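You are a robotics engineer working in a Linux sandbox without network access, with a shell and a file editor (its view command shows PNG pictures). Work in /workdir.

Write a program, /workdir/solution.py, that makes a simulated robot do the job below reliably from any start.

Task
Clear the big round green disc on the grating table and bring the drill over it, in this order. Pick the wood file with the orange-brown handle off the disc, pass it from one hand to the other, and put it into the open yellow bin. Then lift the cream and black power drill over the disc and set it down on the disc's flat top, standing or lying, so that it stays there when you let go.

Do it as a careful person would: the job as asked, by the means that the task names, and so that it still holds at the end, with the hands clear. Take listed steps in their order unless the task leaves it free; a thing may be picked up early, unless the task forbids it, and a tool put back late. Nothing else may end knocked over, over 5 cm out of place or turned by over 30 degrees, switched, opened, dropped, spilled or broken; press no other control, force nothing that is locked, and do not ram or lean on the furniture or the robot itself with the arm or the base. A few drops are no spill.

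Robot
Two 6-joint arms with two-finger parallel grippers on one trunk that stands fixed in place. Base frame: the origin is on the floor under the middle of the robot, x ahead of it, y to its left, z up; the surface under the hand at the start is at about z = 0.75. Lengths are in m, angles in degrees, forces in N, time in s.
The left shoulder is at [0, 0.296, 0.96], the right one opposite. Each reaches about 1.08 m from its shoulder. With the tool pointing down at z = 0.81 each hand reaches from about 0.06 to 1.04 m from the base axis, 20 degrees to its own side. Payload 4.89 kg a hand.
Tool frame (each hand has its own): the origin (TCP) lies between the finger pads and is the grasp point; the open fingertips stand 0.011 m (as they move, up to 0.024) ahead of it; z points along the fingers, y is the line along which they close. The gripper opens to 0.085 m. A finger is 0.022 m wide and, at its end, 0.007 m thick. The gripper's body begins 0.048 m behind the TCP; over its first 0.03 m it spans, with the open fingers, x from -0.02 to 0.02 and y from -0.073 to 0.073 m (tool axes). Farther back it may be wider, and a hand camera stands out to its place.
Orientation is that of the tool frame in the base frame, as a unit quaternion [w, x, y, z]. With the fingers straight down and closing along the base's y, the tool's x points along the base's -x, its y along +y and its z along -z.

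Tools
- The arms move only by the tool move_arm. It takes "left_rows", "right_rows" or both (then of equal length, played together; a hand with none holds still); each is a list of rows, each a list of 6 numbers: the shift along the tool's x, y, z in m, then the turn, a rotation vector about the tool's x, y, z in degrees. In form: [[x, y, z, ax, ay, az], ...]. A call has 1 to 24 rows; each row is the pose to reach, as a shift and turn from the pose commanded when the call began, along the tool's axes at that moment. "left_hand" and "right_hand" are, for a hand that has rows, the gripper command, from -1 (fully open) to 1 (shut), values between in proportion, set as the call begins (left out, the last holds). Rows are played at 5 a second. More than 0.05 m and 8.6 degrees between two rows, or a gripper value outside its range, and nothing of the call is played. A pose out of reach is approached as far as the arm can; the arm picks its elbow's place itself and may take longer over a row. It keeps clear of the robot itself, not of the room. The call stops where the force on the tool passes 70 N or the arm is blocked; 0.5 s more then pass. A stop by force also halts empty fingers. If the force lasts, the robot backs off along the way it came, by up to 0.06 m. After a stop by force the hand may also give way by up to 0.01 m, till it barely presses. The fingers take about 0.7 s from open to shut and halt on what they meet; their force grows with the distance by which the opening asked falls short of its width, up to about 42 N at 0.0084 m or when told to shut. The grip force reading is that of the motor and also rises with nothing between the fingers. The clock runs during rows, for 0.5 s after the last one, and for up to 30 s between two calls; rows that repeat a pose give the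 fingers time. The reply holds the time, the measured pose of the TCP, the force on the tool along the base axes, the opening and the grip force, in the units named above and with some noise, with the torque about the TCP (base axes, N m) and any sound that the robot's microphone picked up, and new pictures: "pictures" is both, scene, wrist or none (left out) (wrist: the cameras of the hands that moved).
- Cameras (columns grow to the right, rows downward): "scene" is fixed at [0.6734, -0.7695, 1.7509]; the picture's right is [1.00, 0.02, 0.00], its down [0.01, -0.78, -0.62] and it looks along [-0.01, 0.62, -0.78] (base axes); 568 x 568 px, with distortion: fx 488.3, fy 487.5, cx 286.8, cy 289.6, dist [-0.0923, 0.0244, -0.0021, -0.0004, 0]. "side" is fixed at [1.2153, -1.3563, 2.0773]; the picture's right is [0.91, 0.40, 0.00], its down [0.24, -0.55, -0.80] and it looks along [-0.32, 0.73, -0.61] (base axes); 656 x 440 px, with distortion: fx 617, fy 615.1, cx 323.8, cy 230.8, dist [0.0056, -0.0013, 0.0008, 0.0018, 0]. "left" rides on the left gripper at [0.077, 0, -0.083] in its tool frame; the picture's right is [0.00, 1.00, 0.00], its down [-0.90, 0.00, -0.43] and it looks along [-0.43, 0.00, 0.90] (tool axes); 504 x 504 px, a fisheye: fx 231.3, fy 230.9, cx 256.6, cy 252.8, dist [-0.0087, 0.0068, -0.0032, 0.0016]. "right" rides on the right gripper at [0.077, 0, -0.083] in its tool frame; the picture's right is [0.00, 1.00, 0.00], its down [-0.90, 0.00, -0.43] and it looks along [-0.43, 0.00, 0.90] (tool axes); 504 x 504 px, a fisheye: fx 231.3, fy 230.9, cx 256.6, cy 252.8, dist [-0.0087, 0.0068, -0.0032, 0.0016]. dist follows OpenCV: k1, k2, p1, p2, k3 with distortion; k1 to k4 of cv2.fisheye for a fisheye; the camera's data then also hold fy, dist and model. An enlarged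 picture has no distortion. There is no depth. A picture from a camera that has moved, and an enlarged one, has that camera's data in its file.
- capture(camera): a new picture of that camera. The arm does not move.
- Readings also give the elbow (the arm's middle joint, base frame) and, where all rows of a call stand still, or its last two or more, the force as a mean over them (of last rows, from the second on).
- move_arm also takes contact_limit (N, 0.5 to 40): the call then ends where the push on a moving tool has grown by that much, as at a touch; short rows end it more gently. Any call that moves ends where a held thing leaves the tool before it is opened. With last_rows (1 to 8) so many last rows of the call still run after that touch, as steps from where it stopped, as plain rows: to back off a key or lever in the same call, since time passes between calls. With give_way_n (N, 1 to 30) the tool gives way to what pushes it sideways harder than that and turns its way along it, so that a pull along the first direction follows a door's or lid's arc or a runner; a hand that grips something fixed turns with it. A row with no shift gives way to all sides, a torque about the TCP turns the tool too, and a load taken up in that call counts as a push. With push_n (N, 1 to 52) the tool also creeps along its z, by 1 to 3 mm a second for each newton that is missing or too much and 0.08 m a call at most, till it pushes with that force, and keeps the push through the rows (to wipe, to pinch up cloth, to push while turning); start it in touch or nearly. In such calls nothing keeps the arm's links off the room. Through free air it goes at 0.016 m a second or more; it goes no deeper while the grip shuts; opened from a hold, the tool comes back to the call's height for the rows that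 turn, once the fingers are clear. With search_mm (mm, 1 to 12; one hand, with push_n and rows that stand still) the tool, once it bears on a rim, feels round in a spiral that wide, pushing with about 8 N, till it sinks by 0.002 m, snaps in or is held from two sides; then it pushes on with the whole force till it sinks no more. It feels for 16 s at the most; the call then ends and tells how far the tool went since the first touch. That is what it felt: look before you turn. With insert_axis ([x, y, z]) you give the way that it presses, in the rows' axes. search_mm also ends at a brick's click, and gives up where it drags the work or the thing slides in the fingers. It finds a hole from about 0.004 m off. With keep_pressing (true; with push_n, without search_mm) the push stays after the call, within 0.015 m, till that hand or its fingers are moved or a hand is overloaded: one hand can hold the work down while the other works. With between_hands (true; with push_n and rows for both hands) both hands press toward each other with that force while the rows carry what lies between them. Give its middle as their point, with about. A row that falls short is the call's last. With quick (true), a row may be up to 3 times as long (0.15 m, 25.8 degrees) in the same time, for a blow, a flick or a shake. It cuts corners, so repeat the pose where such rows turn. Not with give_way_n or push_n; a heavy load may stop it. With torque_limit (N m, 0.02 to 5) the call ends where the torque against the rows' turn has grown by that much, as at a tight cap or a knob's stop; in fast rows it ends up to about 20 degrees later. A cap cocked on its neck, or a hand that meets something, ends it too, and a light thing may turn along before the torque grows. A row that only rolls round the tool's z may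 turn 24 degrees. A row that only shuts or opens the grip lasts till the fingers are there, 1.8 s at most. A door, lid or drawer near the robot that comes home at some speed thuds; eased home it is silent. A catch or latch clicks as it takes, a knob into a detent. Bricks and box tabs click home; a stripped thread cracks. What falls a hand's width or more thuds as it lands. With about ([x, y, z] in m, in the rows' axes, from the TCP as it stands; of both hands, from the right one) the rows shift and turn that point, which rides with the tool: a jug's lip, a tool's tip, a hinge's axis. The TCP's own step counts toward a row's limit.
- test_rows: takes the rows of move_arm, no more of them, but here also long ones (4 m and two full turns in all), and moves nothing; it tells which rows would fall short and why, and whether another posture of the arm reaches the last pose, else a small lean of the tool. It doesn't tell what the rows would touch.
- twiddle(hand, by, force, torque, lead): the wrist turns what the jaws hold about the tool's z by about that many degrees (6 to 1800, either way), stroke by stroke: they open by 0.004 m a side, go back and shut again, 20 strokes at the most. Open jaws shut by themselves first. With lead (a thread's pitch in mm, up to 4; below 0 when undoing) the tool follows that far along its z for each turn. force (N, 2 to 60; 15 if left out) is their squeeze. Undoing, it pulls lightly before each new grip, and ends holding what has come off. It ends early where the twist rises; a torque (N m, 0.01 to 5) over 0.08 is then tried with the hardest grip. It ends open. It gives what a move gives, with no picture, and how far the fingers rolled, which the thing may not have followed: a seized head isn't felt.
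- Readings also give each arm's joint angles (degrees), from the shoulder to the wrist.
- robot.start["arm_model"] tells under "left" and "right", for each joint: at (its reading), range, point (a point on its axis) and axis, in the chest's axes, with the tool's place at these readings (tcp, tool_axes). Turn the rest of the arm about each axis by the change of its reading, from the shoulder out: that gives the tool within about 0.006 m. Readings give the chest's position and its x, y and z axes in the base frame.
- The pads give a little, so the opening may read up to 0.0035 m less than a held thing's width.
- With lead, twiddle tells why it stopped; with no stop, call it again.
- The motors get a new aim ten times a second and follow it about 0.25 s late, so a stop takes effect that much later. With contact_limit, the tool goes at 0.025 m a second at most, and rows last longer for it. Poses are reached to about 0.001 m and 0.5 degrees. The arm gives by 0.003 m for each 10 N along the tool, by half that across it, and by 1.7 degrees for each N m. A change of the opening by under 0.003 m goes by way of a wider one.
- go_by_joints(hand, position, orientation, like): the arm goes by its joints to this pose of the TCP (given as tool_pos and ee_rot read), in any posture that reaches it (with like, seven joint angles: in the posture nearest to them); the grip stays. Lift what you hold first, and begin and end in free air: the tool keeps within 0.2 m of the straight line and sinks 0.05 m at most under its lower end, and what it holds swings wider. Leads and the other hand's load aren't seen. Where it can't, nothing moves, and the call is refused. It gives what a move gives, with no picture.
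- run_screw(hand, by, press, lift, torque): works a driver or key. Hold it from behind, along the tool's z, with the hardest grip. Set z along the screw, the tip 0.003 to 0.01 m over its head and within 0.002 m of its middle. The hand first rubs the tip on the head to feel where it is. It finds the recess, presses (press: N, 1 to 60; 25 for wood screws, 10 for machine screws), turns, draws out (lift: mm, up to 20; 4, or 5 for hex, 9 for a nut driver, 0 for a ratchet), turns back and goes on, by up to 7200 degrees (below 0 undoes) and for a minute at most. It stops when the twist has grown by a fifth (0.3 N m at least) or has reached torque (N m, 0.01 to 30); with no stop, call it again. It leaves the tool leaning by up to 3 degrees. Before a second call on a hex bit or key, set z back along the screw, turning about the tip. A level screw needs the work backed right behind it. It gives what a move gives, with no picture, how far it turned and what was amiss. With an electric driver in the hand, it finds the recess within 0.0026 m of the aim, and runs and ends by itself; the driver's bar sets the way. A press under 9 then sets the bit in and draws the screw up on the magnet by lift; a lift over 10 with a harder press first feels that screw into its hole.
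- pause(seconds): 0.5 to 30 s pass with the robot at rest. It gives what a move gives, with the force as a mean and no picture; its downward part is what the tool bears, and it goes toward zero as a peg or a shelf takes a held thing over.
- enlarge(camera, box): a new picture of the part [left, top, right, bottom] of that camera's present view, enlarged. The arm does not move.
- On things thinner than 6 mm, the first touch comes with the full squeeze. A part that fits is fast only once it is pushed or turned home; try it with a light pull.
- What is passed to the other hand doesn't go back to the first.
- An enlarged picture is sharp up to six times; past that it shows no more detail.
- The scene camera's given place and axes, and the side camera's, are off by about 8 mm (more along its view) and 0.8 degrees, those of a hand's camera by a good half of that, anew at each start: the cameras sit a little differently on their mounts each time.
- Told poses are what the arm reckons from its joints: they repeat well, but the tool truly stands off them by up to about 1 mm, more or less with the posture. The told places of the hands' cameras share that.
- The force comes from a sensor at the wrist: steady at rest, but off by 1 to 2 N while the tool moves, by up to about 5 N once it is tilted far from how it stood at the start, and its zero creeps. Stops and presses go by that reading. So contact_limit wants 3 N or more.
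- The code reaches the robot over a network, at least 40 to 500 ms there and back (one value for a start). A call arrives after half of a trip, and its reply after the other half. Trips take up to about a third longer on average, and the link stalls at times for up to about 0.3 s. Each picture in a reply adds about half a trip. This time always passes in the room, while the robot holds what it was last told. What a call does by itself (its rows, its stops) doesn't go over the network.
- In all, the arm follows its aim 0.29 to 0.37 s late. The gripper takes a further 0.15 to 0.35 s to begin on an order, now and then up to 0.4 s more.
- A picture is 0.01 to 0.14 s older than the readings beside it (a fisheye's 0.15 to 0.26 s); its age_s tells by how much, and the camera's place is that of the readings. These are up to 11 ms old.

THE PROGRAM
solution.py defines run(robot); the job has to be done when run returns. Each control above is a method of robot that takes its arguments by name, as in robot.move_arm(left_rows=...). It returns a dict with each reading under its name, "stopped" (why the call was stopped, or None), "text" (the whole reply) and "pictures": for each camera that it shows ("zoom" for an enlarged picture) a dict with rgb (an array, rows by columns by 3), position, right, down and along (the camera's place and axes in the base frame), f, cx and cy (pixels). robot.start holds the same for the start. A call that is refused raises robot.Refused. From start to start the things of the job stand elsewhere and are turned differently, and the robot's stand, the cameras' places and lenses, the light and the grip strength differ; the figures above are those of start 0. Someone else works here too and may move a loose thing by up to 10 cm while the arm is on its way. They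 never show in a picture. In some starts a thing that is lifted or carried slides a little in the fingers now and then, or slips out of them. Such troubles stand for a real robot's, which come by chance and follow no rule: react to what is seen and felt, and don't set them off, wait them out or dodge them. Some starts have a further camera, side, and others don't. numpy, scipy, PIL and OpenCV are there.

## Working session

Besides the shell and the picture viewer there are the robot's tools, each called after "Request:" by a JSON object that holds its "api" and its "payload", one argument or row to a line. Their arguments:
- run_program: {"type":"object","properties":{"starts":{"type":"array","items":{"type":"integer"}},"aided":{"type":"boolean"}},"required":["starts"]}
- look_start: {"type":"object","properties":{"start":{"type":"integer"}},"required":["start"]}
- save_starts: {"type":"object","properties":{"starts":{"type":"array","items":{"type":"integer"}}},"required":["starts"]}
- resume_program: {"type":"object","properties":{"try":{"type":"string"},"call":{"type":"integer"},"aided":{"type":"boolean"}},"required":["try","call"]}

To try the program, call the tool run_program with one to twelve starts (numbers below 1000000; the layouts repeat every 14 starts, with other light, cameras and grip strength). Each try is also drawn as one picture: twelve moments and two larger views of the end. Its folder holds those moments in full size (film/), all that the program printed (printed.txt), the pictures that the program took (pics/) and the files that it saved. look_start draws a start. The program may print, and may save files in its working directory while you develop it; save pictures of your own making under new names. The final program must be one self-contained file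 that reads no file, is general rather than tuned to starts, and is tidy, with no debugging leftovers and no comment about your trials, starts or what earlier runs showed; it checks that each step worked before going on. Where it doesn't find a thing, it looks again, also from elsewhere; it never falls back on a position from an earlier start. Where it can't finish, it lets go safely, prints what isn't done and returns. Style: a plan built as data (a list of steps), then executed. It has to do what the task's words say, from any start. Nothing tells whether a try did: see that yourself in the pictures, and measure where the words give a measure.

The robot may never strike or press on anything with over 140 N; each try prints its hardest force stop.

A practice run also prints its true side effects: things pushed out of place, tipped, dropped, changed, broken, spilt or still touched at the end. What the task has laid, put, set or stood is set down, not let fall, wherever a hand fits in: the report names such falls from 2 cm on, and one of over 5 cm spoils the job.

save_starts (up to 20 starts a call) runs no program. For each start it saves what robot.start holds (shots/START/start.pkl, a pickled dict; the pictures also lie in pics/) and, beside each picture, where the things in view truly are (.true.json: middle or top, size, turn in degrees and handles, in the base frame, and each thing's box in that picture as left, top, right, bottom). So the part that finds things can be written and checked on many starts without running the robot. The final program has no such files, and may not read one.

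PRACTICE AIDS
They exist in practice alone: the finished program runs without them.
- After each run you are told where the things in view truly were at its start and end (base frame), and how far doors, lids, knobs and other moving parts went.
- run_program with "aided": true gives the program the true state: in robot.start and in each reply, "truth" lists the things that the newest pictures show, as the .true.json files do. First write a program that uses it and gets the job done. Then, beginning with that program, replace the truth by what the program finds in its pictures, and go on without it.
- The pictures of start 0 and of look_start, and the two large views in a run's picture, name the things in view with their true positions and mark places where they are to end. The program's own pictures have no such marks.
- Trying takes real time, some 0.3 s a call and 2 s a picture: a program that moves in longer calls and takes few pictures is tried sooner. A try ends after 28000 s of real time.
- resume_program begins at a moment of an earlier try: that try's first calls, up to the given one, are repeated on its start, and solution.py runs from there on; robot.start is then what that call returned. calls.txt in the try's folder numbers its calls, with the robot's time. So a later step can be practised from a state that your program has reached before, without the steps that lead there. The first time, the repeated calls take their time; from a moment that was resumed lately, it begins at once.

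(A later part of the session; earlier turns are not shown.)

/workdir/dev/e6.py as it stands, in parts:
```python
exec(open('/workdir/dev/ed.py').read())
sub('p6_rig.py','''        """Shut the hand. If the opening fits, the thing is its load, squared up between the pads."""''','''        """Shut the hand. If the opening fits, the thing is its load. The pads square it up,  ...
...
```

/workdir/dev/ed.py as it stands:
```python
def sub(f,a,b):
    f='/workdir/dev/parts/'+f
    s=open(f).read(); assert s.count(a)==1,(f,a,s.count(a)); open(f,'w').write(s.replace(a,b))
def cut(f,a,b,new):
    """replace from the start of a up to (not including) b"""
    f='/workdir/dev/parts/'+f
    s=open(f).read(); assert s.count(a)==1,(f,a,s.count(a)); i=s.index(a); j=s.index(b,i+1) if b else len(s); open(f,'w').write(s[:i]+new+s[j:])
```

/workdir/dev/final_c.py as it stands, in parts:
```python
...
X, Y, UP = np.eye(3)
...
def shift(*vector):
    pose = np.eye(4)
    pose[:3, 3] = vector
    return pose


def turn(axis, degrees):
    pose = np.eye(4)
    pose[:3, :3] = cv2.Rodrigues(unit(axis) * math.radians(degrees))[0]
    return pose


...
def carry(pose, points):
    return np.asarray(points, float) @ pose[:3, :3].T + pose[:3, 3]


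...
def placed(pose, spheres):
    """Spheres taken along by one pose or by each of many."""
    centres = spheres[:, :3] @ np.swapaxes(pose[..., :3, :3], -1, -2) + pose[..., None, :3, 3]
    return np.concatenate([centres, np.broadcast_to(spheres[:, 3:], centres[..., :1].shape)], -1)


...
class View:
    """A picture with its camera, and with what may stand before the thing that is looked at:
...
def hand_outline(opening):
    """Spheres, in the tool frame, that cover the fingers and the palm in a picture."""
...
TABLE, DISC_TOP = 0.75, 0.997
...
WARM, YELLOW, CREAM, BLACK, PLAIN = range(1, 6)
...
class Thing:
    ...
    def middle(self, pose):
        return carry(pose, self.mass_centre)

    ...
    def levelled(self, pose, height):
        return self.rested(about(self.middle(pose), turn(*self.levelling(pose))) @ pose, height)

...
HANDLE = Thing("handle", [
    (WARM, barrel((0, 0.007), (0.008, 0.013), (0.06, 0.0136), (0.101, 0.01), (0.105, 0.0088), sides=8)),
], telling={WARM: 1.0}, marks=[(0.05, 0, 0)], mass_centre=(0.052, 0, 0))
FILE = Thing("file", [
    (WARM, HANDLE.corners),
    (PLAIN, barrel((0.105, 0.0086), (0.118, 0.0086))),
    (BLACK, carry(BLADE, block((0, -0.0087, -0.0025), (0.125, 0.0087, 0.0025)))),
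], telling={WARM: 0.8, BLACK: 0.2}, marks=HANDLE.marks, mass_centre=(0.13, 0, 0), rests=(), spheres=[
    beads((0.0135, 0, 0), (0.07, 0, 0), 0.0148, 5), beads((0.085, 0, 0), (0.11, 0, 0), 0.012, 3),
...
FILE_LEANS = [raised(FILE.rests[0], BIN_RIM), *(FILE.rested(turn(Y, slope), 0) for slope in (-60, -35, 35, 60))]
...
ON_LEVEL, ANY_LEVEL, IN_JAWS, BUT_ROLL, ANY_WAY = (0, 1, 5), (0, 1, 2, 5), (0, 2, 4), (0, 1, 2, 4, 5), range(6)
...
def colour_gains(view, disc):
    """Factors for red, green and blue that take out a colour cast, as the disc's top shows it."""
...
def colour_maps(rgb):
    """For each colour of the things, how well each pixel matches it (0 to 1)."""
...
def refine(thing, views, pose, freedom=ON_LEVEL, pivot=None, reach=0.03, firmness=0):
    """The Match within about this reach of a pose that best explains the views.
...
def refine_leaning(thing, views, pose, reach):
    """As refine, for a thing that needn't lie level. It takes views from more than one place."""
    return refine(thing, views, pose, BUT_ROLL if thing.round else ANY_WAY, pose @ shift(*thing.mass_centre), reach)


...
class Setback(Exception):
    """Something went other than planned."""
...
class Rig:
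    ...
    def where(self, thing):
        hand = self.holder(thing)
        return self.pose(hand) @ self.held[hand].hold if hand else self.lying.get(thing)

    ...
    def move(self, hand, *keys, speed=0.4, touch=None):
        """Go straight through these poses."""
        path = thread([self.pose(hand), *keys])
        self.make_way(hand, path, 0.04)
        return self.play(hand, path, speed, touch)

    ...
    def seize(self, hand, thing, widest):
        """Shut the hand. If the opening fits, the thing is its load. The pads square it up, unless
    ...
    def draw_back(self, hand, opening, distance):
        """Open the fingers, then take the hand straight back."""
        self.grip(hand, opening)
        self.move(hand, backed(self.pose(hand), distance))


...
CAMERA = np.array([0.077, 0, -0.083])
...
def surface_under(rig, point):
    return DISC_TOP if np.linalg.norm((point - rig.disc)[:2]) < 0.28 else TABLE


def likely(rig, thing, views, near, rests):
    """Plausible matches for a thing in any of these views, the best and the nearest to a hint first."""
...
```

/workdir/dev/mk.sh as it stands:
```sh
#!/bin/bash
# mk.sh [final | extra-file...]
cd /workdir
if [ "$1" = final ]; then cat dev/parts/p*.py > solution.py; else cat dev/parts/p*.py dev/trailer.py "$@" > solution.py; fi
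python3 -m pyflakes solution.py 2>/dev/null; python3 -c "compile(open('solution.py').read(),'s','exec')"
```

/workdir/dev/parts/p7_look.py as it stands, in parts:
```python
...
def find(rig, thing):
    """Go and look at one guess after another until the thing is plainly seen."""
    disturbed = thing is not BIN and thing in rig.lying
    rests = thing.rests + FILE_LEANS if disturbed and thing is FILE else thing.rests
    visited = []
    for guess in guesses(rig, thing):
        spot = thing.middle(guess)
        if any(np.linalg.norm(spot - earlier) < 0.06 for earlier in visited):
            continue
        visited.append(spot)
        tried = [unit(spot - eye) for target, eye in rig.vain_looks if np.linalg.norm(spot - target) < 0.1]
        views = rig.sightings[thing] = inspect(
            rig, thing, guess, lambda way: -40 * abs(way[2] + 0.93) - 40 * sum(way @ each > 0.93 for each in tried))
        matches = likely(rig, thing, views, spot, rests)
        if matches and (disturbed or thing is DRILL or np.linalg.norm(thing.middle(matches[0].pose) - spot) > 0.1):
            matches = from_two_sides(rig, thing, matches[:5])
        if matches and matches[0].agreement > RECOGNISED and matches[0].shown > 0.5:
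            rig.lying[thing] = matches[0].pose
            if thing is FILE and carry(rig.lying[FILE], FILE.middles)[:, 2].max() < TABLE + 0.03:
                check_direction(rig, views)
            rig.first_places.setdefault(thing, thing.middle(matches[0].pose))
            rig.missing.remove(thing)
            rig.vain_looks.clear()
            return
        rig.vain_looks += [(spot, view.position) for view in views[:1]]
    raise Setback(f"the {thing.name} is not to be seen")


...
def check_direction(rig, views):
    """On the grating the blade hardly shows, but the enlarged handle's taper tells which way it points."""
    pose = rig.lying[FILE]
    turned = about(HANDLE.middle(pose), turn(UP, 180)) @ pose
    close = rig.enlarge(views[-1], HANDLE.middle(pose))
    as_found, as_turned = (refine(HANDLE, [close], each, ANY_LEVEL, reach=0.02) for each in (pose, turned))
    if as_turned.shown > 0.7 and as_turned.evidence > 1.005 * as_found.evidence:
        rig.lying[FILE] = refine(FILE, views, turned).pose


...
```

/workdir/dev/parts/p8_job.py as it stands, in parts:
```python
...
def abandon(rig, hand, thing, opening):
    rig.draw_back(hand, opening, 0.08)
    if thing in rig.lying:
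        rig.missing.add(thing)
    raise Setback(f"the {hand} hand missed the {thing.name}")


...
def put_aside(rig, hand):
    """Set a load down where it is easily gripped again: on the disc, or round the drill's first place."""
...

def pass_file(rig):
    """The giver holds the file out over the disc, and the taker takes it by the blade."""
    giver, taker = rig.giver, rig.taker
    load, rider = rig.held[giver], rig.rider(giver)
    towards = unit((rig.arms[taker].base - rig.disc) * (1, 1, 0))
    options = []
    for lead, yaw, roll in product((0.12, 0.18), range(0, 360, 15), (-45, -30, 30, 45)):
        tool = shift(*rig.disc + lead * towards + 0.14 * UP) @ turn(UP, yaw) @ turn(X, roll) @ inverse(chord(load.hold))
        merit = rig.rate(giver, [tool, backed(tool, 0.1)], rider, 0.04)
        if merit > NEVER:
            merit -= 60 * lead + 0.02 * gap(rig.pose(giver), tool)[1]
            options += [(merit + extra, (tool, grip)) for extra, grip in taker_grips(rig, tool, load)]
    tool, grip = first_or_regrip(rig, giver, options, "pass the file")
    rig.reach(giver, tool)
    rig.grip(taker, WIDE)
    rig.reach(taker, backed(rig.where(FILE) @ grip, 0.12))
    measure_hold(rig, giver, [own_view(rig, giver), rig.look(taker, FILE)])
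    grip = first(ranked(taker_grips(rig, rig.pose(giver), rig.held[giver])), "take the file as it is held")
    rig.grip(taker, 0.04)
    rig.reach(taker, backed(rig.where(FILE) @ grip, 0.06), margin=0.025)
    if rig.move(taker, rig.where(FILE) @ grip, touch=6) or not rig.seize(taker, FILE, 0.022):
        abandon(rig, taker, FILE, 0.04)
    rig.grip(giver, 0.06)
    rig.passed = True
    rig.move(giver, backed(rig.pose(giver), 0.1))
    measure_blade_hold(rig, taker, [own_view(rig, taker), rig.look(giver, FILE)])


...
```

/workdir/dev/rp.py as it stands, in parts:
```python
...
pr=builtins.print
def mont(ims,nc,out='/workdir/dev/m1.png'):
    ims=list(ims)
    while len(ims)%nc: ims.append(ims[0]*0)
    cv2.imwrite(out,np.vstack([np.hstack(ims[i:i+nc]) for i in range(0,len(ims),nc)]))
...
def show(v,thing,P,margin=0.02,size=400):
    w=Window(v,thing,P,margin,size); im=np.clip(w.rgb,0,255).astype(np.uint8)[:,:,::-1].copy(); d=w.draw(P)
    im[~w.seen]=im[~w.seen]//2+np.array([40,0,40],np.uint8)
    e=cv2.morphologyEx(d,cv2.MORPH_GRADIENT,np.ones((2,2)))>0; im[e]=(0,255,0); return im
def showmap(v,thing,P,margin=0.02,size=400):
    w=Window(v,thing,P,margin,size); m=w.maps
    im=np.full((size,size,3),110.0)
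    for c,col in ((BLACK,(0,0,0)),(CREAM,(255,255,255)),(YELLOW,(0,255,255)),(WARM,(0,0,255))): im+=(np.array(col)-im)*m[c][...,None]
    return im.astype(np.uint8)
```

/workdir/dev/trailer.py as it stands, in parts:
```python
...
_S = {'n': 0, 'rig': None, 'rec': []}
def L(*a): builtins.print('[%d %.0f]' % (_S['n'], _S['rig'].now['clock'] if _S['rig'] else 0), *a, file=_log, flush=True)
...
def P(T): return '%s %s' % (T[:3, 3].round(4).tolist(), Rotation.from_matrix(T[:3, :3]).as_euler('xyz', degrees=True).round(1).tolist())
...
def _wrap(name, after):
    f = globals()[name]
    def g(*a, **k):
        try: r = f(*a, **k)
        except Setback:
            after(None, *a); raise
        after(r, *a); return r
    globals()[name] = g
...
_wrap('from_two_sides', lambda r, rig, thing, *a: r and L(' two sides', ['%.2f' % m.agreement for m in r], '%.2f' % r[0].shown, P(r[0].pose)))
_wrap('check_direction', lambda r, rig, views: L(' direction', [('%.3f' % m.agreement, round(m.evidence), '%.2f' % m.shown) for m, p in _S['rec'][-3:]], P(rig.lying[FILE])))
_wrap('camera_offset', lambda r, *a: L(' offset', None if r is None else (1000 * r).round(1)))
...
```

```bash
cd /workdir; cat > dev/t50.py <<'E'
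exec(open('/workdir/dev/rp.py').read())
def load(run,name,opening=0.085,gains=None,disc=None):
    d='/workdir/runs/%s/pics/%s'%(run,name)
    p=json.load(open(d+'.json')); p['rgb']=cv2.imread(d+'.png')[:,:,::-1]
    A=np.array([p['right'],p['down'],p['along']]).T
    C=np.array([[0,1,0],[-0.9,0,-0.43],[-0.43,0,0.9]]).T
    R=Rotation.from_matrix(A@np.linalg.inv(C)).as_matrix(); T=np.eye(4); T[:3,:3]=R; T[:3,3]=np.array(p['position'])-R@CAMERA
    blind=placed(T,hand_outline(opening))
    v=View(name.split('_')[1],p,np.zeros(3),1.0,blind,None)
    if gains is None and disc is not None: gains=colour_gains(v,disc)
    v=View(name.split('_')[1],p,np.zeros(3),1.0 if gains is None else gains,blind,None); v.tool=T
    return v
if __name__=='__main__':
    disc=np.array([0.764,-0.456,DISC_TOP])
    class R: pass
    rig=R(); rig.disc=disc
    v1=load('032_start232','050_right',disc=disc); v2=load('032_start232','053_right',gains=v1.gains)
    ms=likely(rig,FILE,[v1],None,FILE.rests+FILE_LEANS)
    for m in ms[:8]: pr('%.2f %.2f %.0f'%m[1:],P(m.pose))
    ims=[]
    opts=[]
    for m in ms[:5]:
        level=FILE.levelled(m.pose,surface_under(rig,FILE.middle(m.pose)))
        a=refine(FILE,[v1,v2],level); b=refine_leaning(FILE,[v1,v2],m.pose,0.06)
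        for x in a,b:
            pr('   %.2f %.2f %.0f'%x[1:],P(x.pose),FILE.middle(x.pose).round(3), np.linalg.norm((FILE.middle(x.pose)-disc)[:2]).round(3))
        ims+=[show(v1,FILE,a.pose,size=300),show(v2,FILE,a.pose,size=300),showmap(v1,FILE,a.pose,size=300),showmap(v2,FILE,a.pose,size=300)]
    mont(ims,4)
E
python3 dev/t50.py
```

```text
[0 0]  likely file 1 [('0.86/1.00', [1.038, -0.472, 1.01], 14), ('0.80/1.00', [0.956, -0.453, 1.113], 55), ('0.79/1.00', [0.884, -0.512, 1.01], -165)]
0.86 1.00 983 [0.9122, -0.5028, 1.011] [0.0, 0.4, 13.7]
0.80 1.00 899 [0.9191, -0.5064, 1.0005] [-0.0, -60.0, 55.4]
0.79 1.00 774 [1.0099, -0.4776, 1.011] [0.0, 0.4, -164.8]
0.73 1.00 845 [0.9145, -0.5057, 1.0031] [0.0, -35.0, 29.4]
0.63 1.00 580 [0.9903, -0.5245, 0.889] [0.0, 0.4, 11.9]
0.62 1.00 497 [1.0768, -0.5009, 0.889] [0.0, 0.4, -162.6]
0.59 1.00 339 [0.9791, -0.5297, 0.9004] [0.0, 35.0, 9.8]
0.59 1.00 645 [0.8498, -0.4694, 1.1474] [0.0, 35.0, 0.2]
   0.80 1.00 2540 [0.9149, -0.5003, 1.011] [0.0, 0.4, 12.5] [ 1.042 -0.472  1.01 ] 0.278
   0.81 1.00 2575 [0.916, -0.502, 1.0073] [-0.0, -2.3, 13.5] [ 1.042 -0.472  1.013] 0.279
   0.80 1.00 2539 [0.9152, -0.5005, 1.011] [-0.0, 0.4, 12.6] [ 1.042 -0.472  1.01 ] 0.279
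   0.64 1.00 1859 [0.9394, -0.5209, 0.9781] [-3.9, -43.8, 61.3] [ 0.984 -0.439  1.068] 0.221
   0.75 1.00 2099 [1.0119, -0.4758, 1.011] [0.0, 0.4, -164.6] [ 0.887 -0.51   1.01 ] 0.134
   0.76 1.00 2175 [1.0131, -0.4745, 1.0137] [0.0, 3.8, -163.2] [ 0.889 -0.512  1.005] 0.137
   0.80 1.00 2539 [0.915, -0.5001, 1.011] [-0.0, 0.4, 12.5] [ 1.042 -0.472  1.01 ] 0.278
   0.71 1.00 2198 [0.9254, -0.5179, 0.9841] [-4.1, -29.3, 37.3] [ 1.016 -0.449  1.048] 0.252
   0.34 1.00 -18 [1.1169, -0.54, 0.764] [0.0, 0.4, 6.4] [ 1.246 -0.526  0.763] 0.487
   0.41 1.00 5 [1.0133, -0.5327, 0.8642] [-2.3, -23.4, 22.4] [ 1.124 -0.487  0.916] 0.361
```

View /workdir/dev/m1.png

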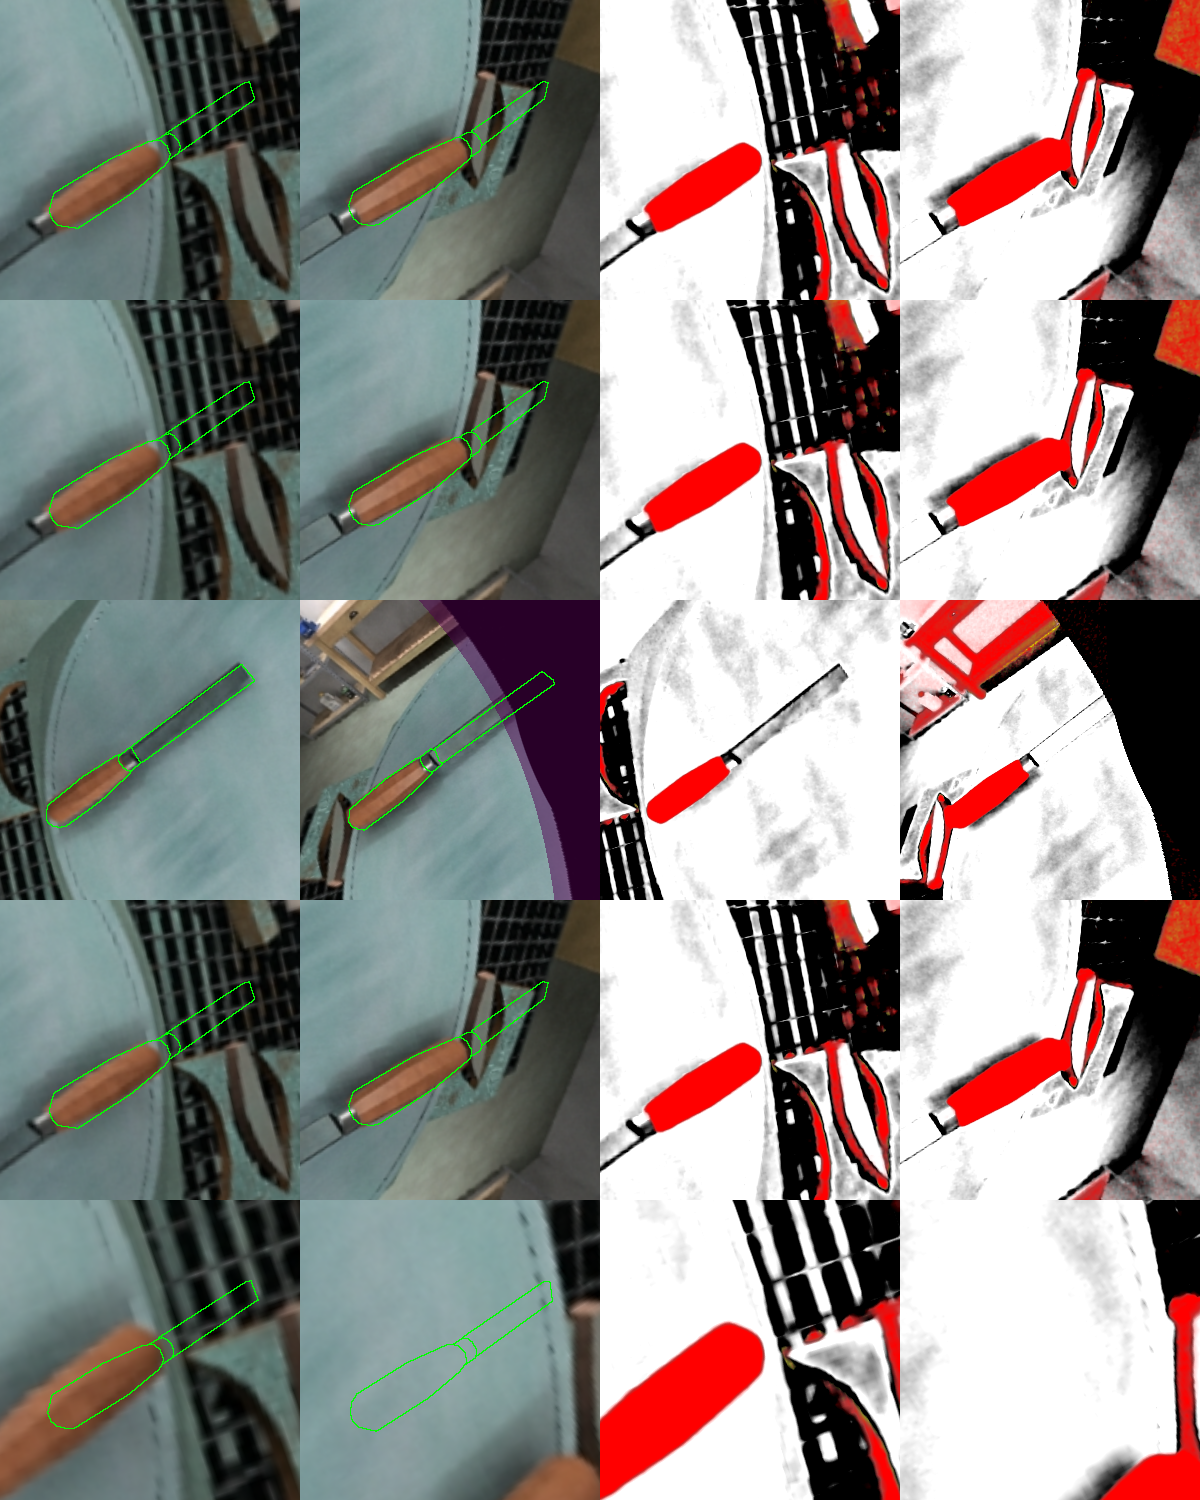

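```bash
cd /workdir; nproc; cat > dev/t51.py <<'E'
exec(open('/workdir/dev/t50.py').read().split("if __name__")[0])
from multiprocessing import Pool
def job(a):
    run,name=a
    try: v=load(run,name)
    except Exception as e: return None
    T=v.tool
    if not (1.07<T[2,3]<1.12 and T[2,2]<-0.7 and T[1,3]<-0.15): return None
    spot=carry(T,(0,0,0.09)); 
    if abs(spot[2]-1.011)>0.02: return None
    v=load(run,name,disc=np.array([*spot[:2],DISC_TOP]))
    if (colour_maps(v.rgb)[WARM]>0.7)[100:400,200:310].sum()<1200: return None
    yaw=math.degrees(math.atan2(T[1,0],T[0,0])); out=[]
    for y in (yaw,yaw+180):
        p=shift(*spot[:2],DISC_TOP)@turn(UP,y)@shift(-0.052,0,0)@FILE.rests[0]
        f=refine(FILE,[v],p); h=refine(HANDLE,[v],f.pose,ANY_LEVEL,reach=0.02)
        out.append((f,h))
    out.sort(key=lambda o:-o[0].evidence)
    return run,name,out[0][0].agreement,out[1][0].agreement,out[0][1].evidence/out[1][1].evidence,out[0][1].agreement,out[1][1].agreement,out[0][1].shown
if __name__=='__main__':
    jobs=[(f.split('/')[-3],f.split('/')[-1][:-4]) for f in sorted(glob.glob('/workdir/runs/0[123]*/pics/*_right.png'))]
    cv2.setNumThreads(1)
    with Pool(4) as p: res=[r for r in p.map(job,jobs,8) if r]
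    res=[r for r in res if r[2]>0.6]
    res.sort(key=lambda r:r[4])
    pr(len(res)); 
    for r in res[:14]+res[-3:]: pr(r[0],r[1],np.round(r[2:],3))
    pr(np.percentile([r[4] for r in res],[0,5,25,50,75,100]))
E
time OMP_NUM_THREADS=1 python3 dev/t51.py
```

```text
2
113
012_start41 044_right [0.793 0.821 0.953 0.907 0.958 1.   ]
015_start55 057_right [0.731 0.806 0.963 0.909 0.949 1.   ]
032_start235 048_right [0.81  0.793 0.967 0.894 0.929 1.   ]
020_start88 048_right [0.718 0.778 0.968 0.912 0.947 1.   ]
021_start204 065_right [0.721 0.74  0.969 0.823 0.851 1.   ]
017_start61 078_right [0.732 0.803 0.98  0.911 0.932 1.   ]
022_start204 061_right [0.922 0.792 1.017 0.922 0.907 1.   ]
012_start34 040_right [0.913 0.683 1.023 0.89  0.869 1.   ]
015_start58 095_right [0.918 0.716 1.027 0.936 0.909 1.   ]
022_start204 040_right [0.952 0.807 1.027 0.936 0.908 1.   ]
012_start36 035_right [0.953 0.791 1.028 0.934 0.903 1.   ]
021_start204 040_right [0.951 0.808 1.028 0.938 0.908 1.   ]
012_start34 062_right [0.919 0.684 1.029 0.895 0.87  1.   ]
011_start28 032_right [0.889 0.704 1.029 0.956 0.924 1.   ]
032_start233 048_right [0.918 0.71  1.074 0.954 0.882 1.   ]
030_start219 049_right [0.955 0.716 1.076 0.956 0.885 1.   ]
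031_start219 049_right [0.95  0.714 1.077 0.954 0.881 1.   ]
[0.953 1.002 1.037 1.047 1.05  1.077]
real	0m45.558s
user	1m7.760s
sys	0m4.127s
```

```bash
cd /workdir; cat > dev/t52.py <<'E'
exec(open('/workdir/dev/t50.py').read().split("if __name__")[0])
ims=[]
for run,name in [('012_start41','044_right'),('015_start55','057_right'),('032_start235','048_right'),('020_start88','048_right'),('021_start204','065_right'),('017_start61','078_right'),('022_start204','061_right'),('032_start232','057_right')]:
    v=load(run,name); T=v.tool; spot=carry(T,(0,0,0.09)); v=load(run,name,disc=np.array([*spot[:2],DISC_TOP]))
    yaw=math.degrees(math.atan2(T[1,0],T[0,0])); out=[]
    for y in (yaw,yaw+180):
        p=shift(*spot[:2],DISC_TOP)@turn(UP,y)@shift(-0.052,0,0)@FILE.rests[0]
        f=refine(FILE,[v],p); h=refine(HANDLE,[v],f.pose,ANY_LEVEL,reach=0.02); out.append((f,h))
    f,h=max(out,key=lambda o:o[1].evidence)
    pr(run,[round(o[1].evidence) for o in out])
    ims.append(show(v,FILE,h.pose,0.05,size=300))
mont(ims,4)
E
python3 dev/t52.py
```

```text
012_start41 [4075, 3884]
015_start55 [4312, 4152]
032_start235 [3846, 3718]
020_start88 [4438, 4297]
021_start204 [2999, 2906]
017_start61 [4169, 4087]
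022_start204 [3742, 3679]
032_start232 [3766, 4000]
```

View /workdir/dev/m1.png

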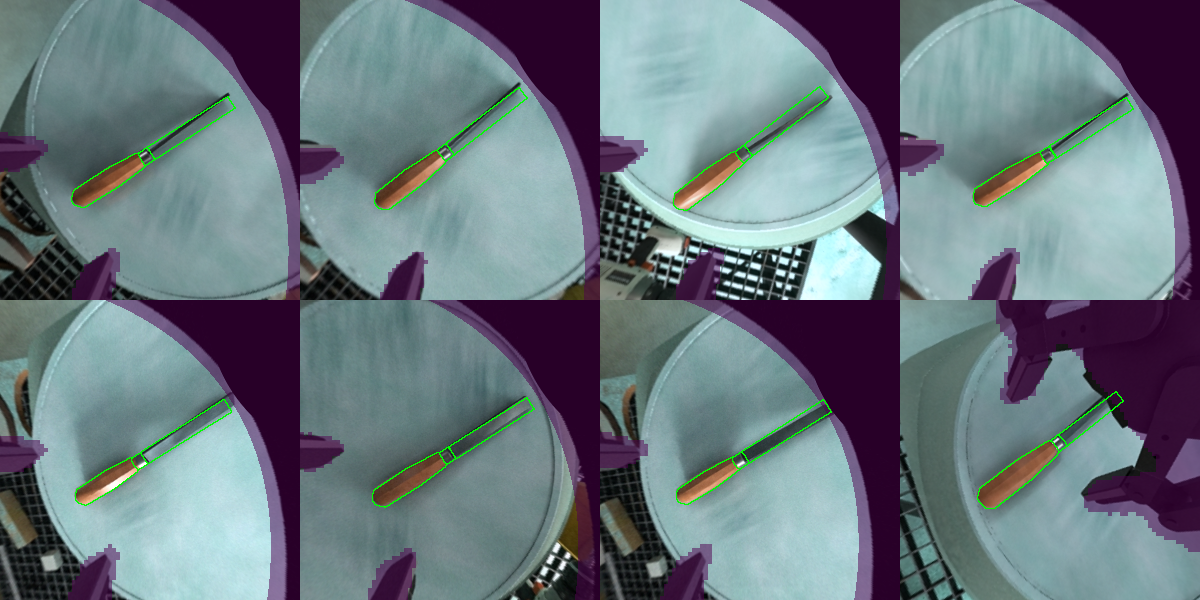

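```bash
cd /workdir; grep -l "pass the file': the left hand missed" runs/*/printed.txt | while read f; do echo $f $(grep -c "pass the file': the left hand missed" $f); done; cp -r dev/parts dev/parts_bak9; python3 - <<'E'
exec(open('/workdir/dev/ed.py').read())
import inspect
f='/workdir/dev/parts/p7_look.py'
s=open(f).read()
s=s.replace("""            if thing is FILE and carry(rig.lying[FILE], FILE.middles)[:, 2].max() < TABLE + 0.03:
                check_direction(rig, views)
""","""            if thing is FILE:
                check_direction(rig, views)
""")
s=s.replace('''    """On the grating the blade hardly shows, but the enlarged handle's taper tells which way it points."""
    pose = rig.lying[FILE]
''','''    """The blade may look as dark as the grating or as pale as the disc, but the enlarged handle's
    taper tells which way a file that lies flat points."""
    pose = rig.lying[FILE]
    if carry(pose, FILE.middles)[:, 2].max() > surface_under(rig, HANDLE.middle(pose)) + 0.03:
        return
''')
open(f,'w').write(s)
f='/workdir/dev/parts/p8_job.py'
s=open(f).read()
a='''    if rig.move(taker, rig.where(FILE) @ grip, touch=6) or not rig.seize(taker, FILE, 0.022):
        abandon(rig, taker, FILE, 0.04)
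'''
b='''    if rig.move(taker, rig.where(FILE) @ grip, touch=6) or not rig.seize(taker, FILE, 0.022):
        abandon_pass(rig)
'''
assert a in s
s=s.replace(a,b)
a='''def pass_file(rig):
'''
b='''def abandon_pass(rig):
    """After a second miss the file is not held as it was thought to be: it is put down and looked at anew."""
    rig.draw_back(rig.taker, 0.04, 0.08)
    rig.vain_grips["pass"] += 1
    if rig.vain_grips["pass"] > 1:
        put_aside(rig, rig.giver)
        rig.missing.add(FILE)
    raise Setback(f"the {rig.taker} hand missed the file")


def pass_file(rig):
'''
s=s.replace(a,b)
open(f,'w').write(s)
E
diff -r dev/parts dev/parts_bak9; cat dev/mock.py | head -150
```

```text
runs/032_start232/printed.txt 14
diff -r dev/parts/p7_look.py dev/parts_bak9/p7_look.py
136c136
<             if thing is FILE:
---
>             if thing is FILE and carry(rig.lying[FILE], FILE.middles)[:, 2].max() < TABLE + 0.03:
166,167c166
<     """The blade may look as dark as the grating or as pale as the disc, but the enlarged handle's
<     taper tells which way a file that lies flat points."""
---
>     """On the grating the blade hardly shows, but the enlarged handle's taper tells which way it points."""
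169,170d167
<     if carry(pose, FILE.middles)[:, 2].max() > surface_under(rig, HANDLE.middle(pose)) + 0.03:
<         return
diff -r dev/parts/p8_job.py dev/parts_bak9/p8_job.py
278,287d277
< def abandon_pass(rig):
<     """After a second miss the file is not held as it was thought to be: it is put down and looked at anew."""
<     rig.draw_back(rig.taker, 0.04, 0.08)
<     rig.vain_grips["pass"] += 1
<     if rig.vain_grips["pass"] > 1:
<         put_aside(rig, rig.giver)
<         rig.missing.add(FILE)
<     raise Setback(f"the {rig.taker} hand missed the file")
< 
< 
309c299
<         abandon_pass(rig)
---
>         abandon(rig, taker, FILE, 0.04)
import glob,json,sys,pickle,io
OFFLINE=True
for f in sorted(glob.glob('/workdir/dev/parts/p[0-9]*.py')): exec(compile(open(f).read(),f,'exec'))
def tpose(T,n):
    t=T[n]
    if n=='wood file': return shift(*t['centre'][:2],DISC_TOP)@turn(UP,t['yaw'])@shift(-0.1225,0,0)@FILE.rests[0]
    return shift(*t['centre'][:2],0.75)@turn(UP,t['yaw'])
class Mock:
    class Refused(Exception): pass
    def __init__(s,i,hook=None):
        s.start=pickle.load(open('/workdir/shots/%d/start.pkl'%i,'rb')); T={}
        for f in glob.glob('/workdir/shots/%d/pics/*.true.json'%i): T.update({t['name']:t for t in json.load(open(f))['things']})
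        s.disc=np.array(T['green disc top']['top']); s.T={FILE:tpose(T,'wood file'),BIN:tpose(T,'parts bin'),DRILL:tpose(T,'power drill')}
        r=Rig(s); s.arms=r.arms; s.P={h:r.pose(h) for h in HANDS}; s.w={h:0.085 for h in HANDS}; s.att={}; s.clock=0; s.n=0; s.notes=[]; s.hook=hook; s.pics=0; s.low={}
    def surf(s,p,th=None):
        if np.linalg.norm((p-s.disc)[:2])<0.25: return DISC_TOP
        return TABLE
    def pen(s,h):
        if h in s.att:
            th,hold=s.att[h]; c=th.lowest(s.P[h]@hold)
        else:
            c=carry(s.P[h],block((-0.011,-s.w[h]/2-0.007,finger_state(s.w[h])[1]),(0.011,s.w[h]/2+0.007,finger_state(s.w[h])[1]))); c=c[c[:,2].argmin()]
        return s.surf(c)-c[2]
    def reply(s,stopped=None,**k):
        s.n+=1; r=dict(stopped=stopped,text='stopped '+stopped if stopped else '',clock=s.clock,pictures={})
        for h in HANDS:
            q=Rotation.from_matrix(s.P[h][:3,:3]).as_quat(); f=3300*max(s.pen(h),0)-(17.5 if s.att.get(h,(0,))[0] is DRILL else 0)
            r.update({h+'_ee_rot':[q[3],*q[:3]],h+'_tool_pos':s.P[h][:3,3].tolist(),h+'_grip_width':s.w[h],h+'_contact_force':[0,0,f]})
        r.update(k); return r
    def pinch(s,h):
        line=np.vstack([np.linspace((0,0,0),(0.12,0,0),60),carry(BLADE,np.linspace((0,0,0),(0.125,0,0),60))]); p=carry(inverse(s.P[h])@s.T[FILE],line)
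        p=p[(abs(p[:,0])<0.011)&(abs(p[:,1])<0.02)]
        if len(p) and p[:,2].min()>0.018: s.notes.append('shallow%.0f'%(1000*p[:,2].min()))
        return len(p) and -0.012<p[:,2].min()<0.022
    def pause(s,seconds): s.clock+=seconds; return s.reply()
    def capture(s,camera):
        p=dict(s.start['pictures'][camera]); s.clock+=0.5; s.pics+=1
        if camera in HANDS:
            R=s.P[camera][:3,:3]; p.update(position=carry(s.P[camera],CAMERA),right=R@Y,down=R@unit([-.9,0,-.43]),along=R@unit([-.43,0,.9]))
            if np.linalg.norm((inverse(s.T[BIN])@s.P[camera])[:3,3])<0.07: p['rgb']=np.zeros_like(p['rgb'])+np.array([150,120,10],np.uint8)
        return s.reply(pictures={camera:p})
    def enlarge(s,camera,box): r=s.capture(camera); r['pictures']={'zoom':r['pictures'][camera]}; return r
    def body(s,h):
        j,e,l=s.arms[h].posture(s.P[h][None]); b=[l[0],placed(s.P[h],hand_spheres(s.w[h]))]
        if h in s.att and not (other(h) in s.att and s.att[other(h)][0] is s.att[h][0]): b.append(placed(s.P[h]@s.att[h][1],s.att[h][0].spheres))
        return j[0],e[0],np.vstack(b)
    def check(s,h):
        j,e,b=s.body(h); carried=[a[0] for a in s.att.values()]
        d={'ease':e/1000,'disc':(disc_distance(b[:,:3]-s.disc)-b[:,3]).min()+0.003,'arm':(sphere_distance(b[:,:3],s.body(other(h))[2])-b[:,3]).min()}
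        for th,p in s.T.items():
            if th not in carried: d[th.name]=(th.distance(p,b[:,:3])-b[:,3]).min()
        for k,v in d.items():
            if round(1000*v)<s.low.get(k,(9999,))[0]: s.low[k]=(round(1000*v),s.n+1)
        return j
    def move_arm(s,contact_limit=None,**k):
        h='left' if 'left_rows' in k else 'right'; rows=np.array(k[h+'_rows'],float); assert 1<=len(rows)<=24
        s.clock+=0.7
        if h+'_hand' in k:
            assert -1<=k[h+'_hand']<=1; w=(1-k[h+'_hand'])/2*0.085
            if w>s.w[h] and h in s.att:
                th=s.att.pop(h)[0]
                if not s.att or th is DRILL: 
                    fall=th.lowest(s.T[th])[2]-s.surf(th.middle(s.T[th])); s.notes.append('rel %s %.0f'%(th.name,1000*fall)); s.T[th]=raised(s.T[th],-min(fall,0))
            if w<0.002:
                for th in (FILE,DRILL):
                    if (s.pinch(h) if th is FILE else th.distance(s.T[th],carry(s.P[h],[(0,0,0.01)]))[0]<0.005):
                        s.att[h]=(th,inverse(s.P[h])@s.T[th]); x=carry(inverse(s.T[th]),s.P[h][:3,3])[0]; w=0.058 if th is DRILL else 0.029 if x<0.09 else 0.018 if x<0.12 else 0.005
            s.w[h]=w
        A=s.P[h]; last=np.eye(4); j0=s.check(h)
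        for r in rows:
            D=shift(*r[:3])@turn(r[3:],np.linalg.norm(r[3:])); d,a=gap(last,D)
            if d>0.05 or a>8.6: raise s.Refused('row too long')
            for t in (np.linspace(0,1,2+int(d/0.001))[1:] if contact_limit else (1,)):
                E=D.copy(); E[:3,3]=last[:3,3]*(1-t)+t*D[:3,3]; s.P[h]=A@E
                if h in s.att: s.T[s.att[h][0]]=s.P[h]@s.att[h][1]
                if contact_limit and s.pen(h)>0.0005: return s.reply('changed by as much as was asked')
            last=D; s.clock+=max(0.2,d/0.025 if contact_limit else 0); j=s.check(h)
            if abs(j[5]-j0[5])>60: s.notes.append('WRAP')
            j0=j
            if s.hook and s.hook(s,h): return s.reply('the held thing left the tool')
        return s.reply()
M=None
def vis(thing,views):
    pts=carry(M.T[thing],thing.middles); return max((v.project(pts)[1]&(disc_distance(np.linspace(v.position,pts,40)[:-1]-M.disc).min(0)>0)).mean() for v in views)
def refine(thing,views,pose,freedom=None,pivot=None,reach=0.03,firmness=0):
    if thing is HANDLE: thing=FILE
    ok=thing.moved(pose,M.T[thing])<0.06 and vis(thing,views)>0.2
    return Match(M.T[thing].copy(),0.9,vis(thing,views),900) if ok else Match(pose,0.2,1,0)
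def search(thing,view,disc,rests): return [Match(M.T[thing].copy(),0.9,1,900)] if vis(thing,[view])>0.6 else []
def disc_votes(view): return 0.5*np.exp(-np.sum((GROUND-M.disc[:2])**2,2)/0.001)
def colour_gains(*a): return np.ones(3)
def camera_offset(*a): return np.zeros(3)
exec(compile(open('/workdir/dev/trailer.py').read(),'trailer','exec'))
def trial(i,hook=None,prep=None,verbose=False):
    global M,_log
    M=Mock(i,hook); _log=sys.stdout if verbose else io.StringIO(); _S['n']=0; t=time.process_time(); old=sys.stdout; sys.stdout=_log
    if prep: prep(M)
    try: run(M)
    except Exception as e: L('## CRASH',repr(e))
    sys.stdout=old
    msgs=[] if verbose else [l.split('##')[1][:95] for l in _log.getvalue().split('\n') if '##' in l and 'Done' not in l]
    room='ROOM' if not verbose and 'STEP make room' in _log.getvalue() else ''
    builtins.print(i,'t%.0f cpu%.0f calls%d pics%d'%(M.clock,time.process_time()-t,M.n,M.pics),room,' '.join('%s%s@%d'%(k,*v) for k,v in M.low.items()),M.notes,msgs if len(msgs)<5 else msgs[:3]+msgs[-1:],flush=True)
if __name__=='__main__':
    for i in map(int,sys.argv[1:]): trial(i,verbose=len(sys.argv)==2)
```

```bash
cd /workdir; python3 - <<'E'
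f='/workdir/dev/trailer.py'
s=open(f).read()
s=s.replace("""_wrap('check_direction', lambda r, rig, views: L(' direction', [('%.3f' % m.agreement, round(m.evidence), '%.2f' % m.shown) for m, p in _S['rec'][-3:]], P(rig.lying[FILE])))""","""_wrap('check_direction', lambda r, rig, views: L(' direction', [('%.3f' % m.agreement, round(m.evidence), '%.2f' % m.shown) for m, p in _S['rec'][-3:]], P(rig.lying[FILE])))""")
open(f,'w').write(s)
E
python3 dev/mock.py 0 5 | cut -c1-250; dev/mk.sh; ls -la solution.py
```

```text
0 t192 cpu7 calls97 pics42  ease18@83 disc-3@90 arm14@52 file8@68 bin2@65 drill12@79 ['rel file 9', 'rel drill -5'] []
5 t242 cpu23 calls118 pics48 ROOM ease8@48 disc-3@111 arm14@73 file8@89 bin2@86 drill8@52 ['rel drill -5', 'rel file 9', 'rel drill -5'] []
-rw-r--r-- 1 agent agent 90216 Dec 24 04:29 solution.py
```

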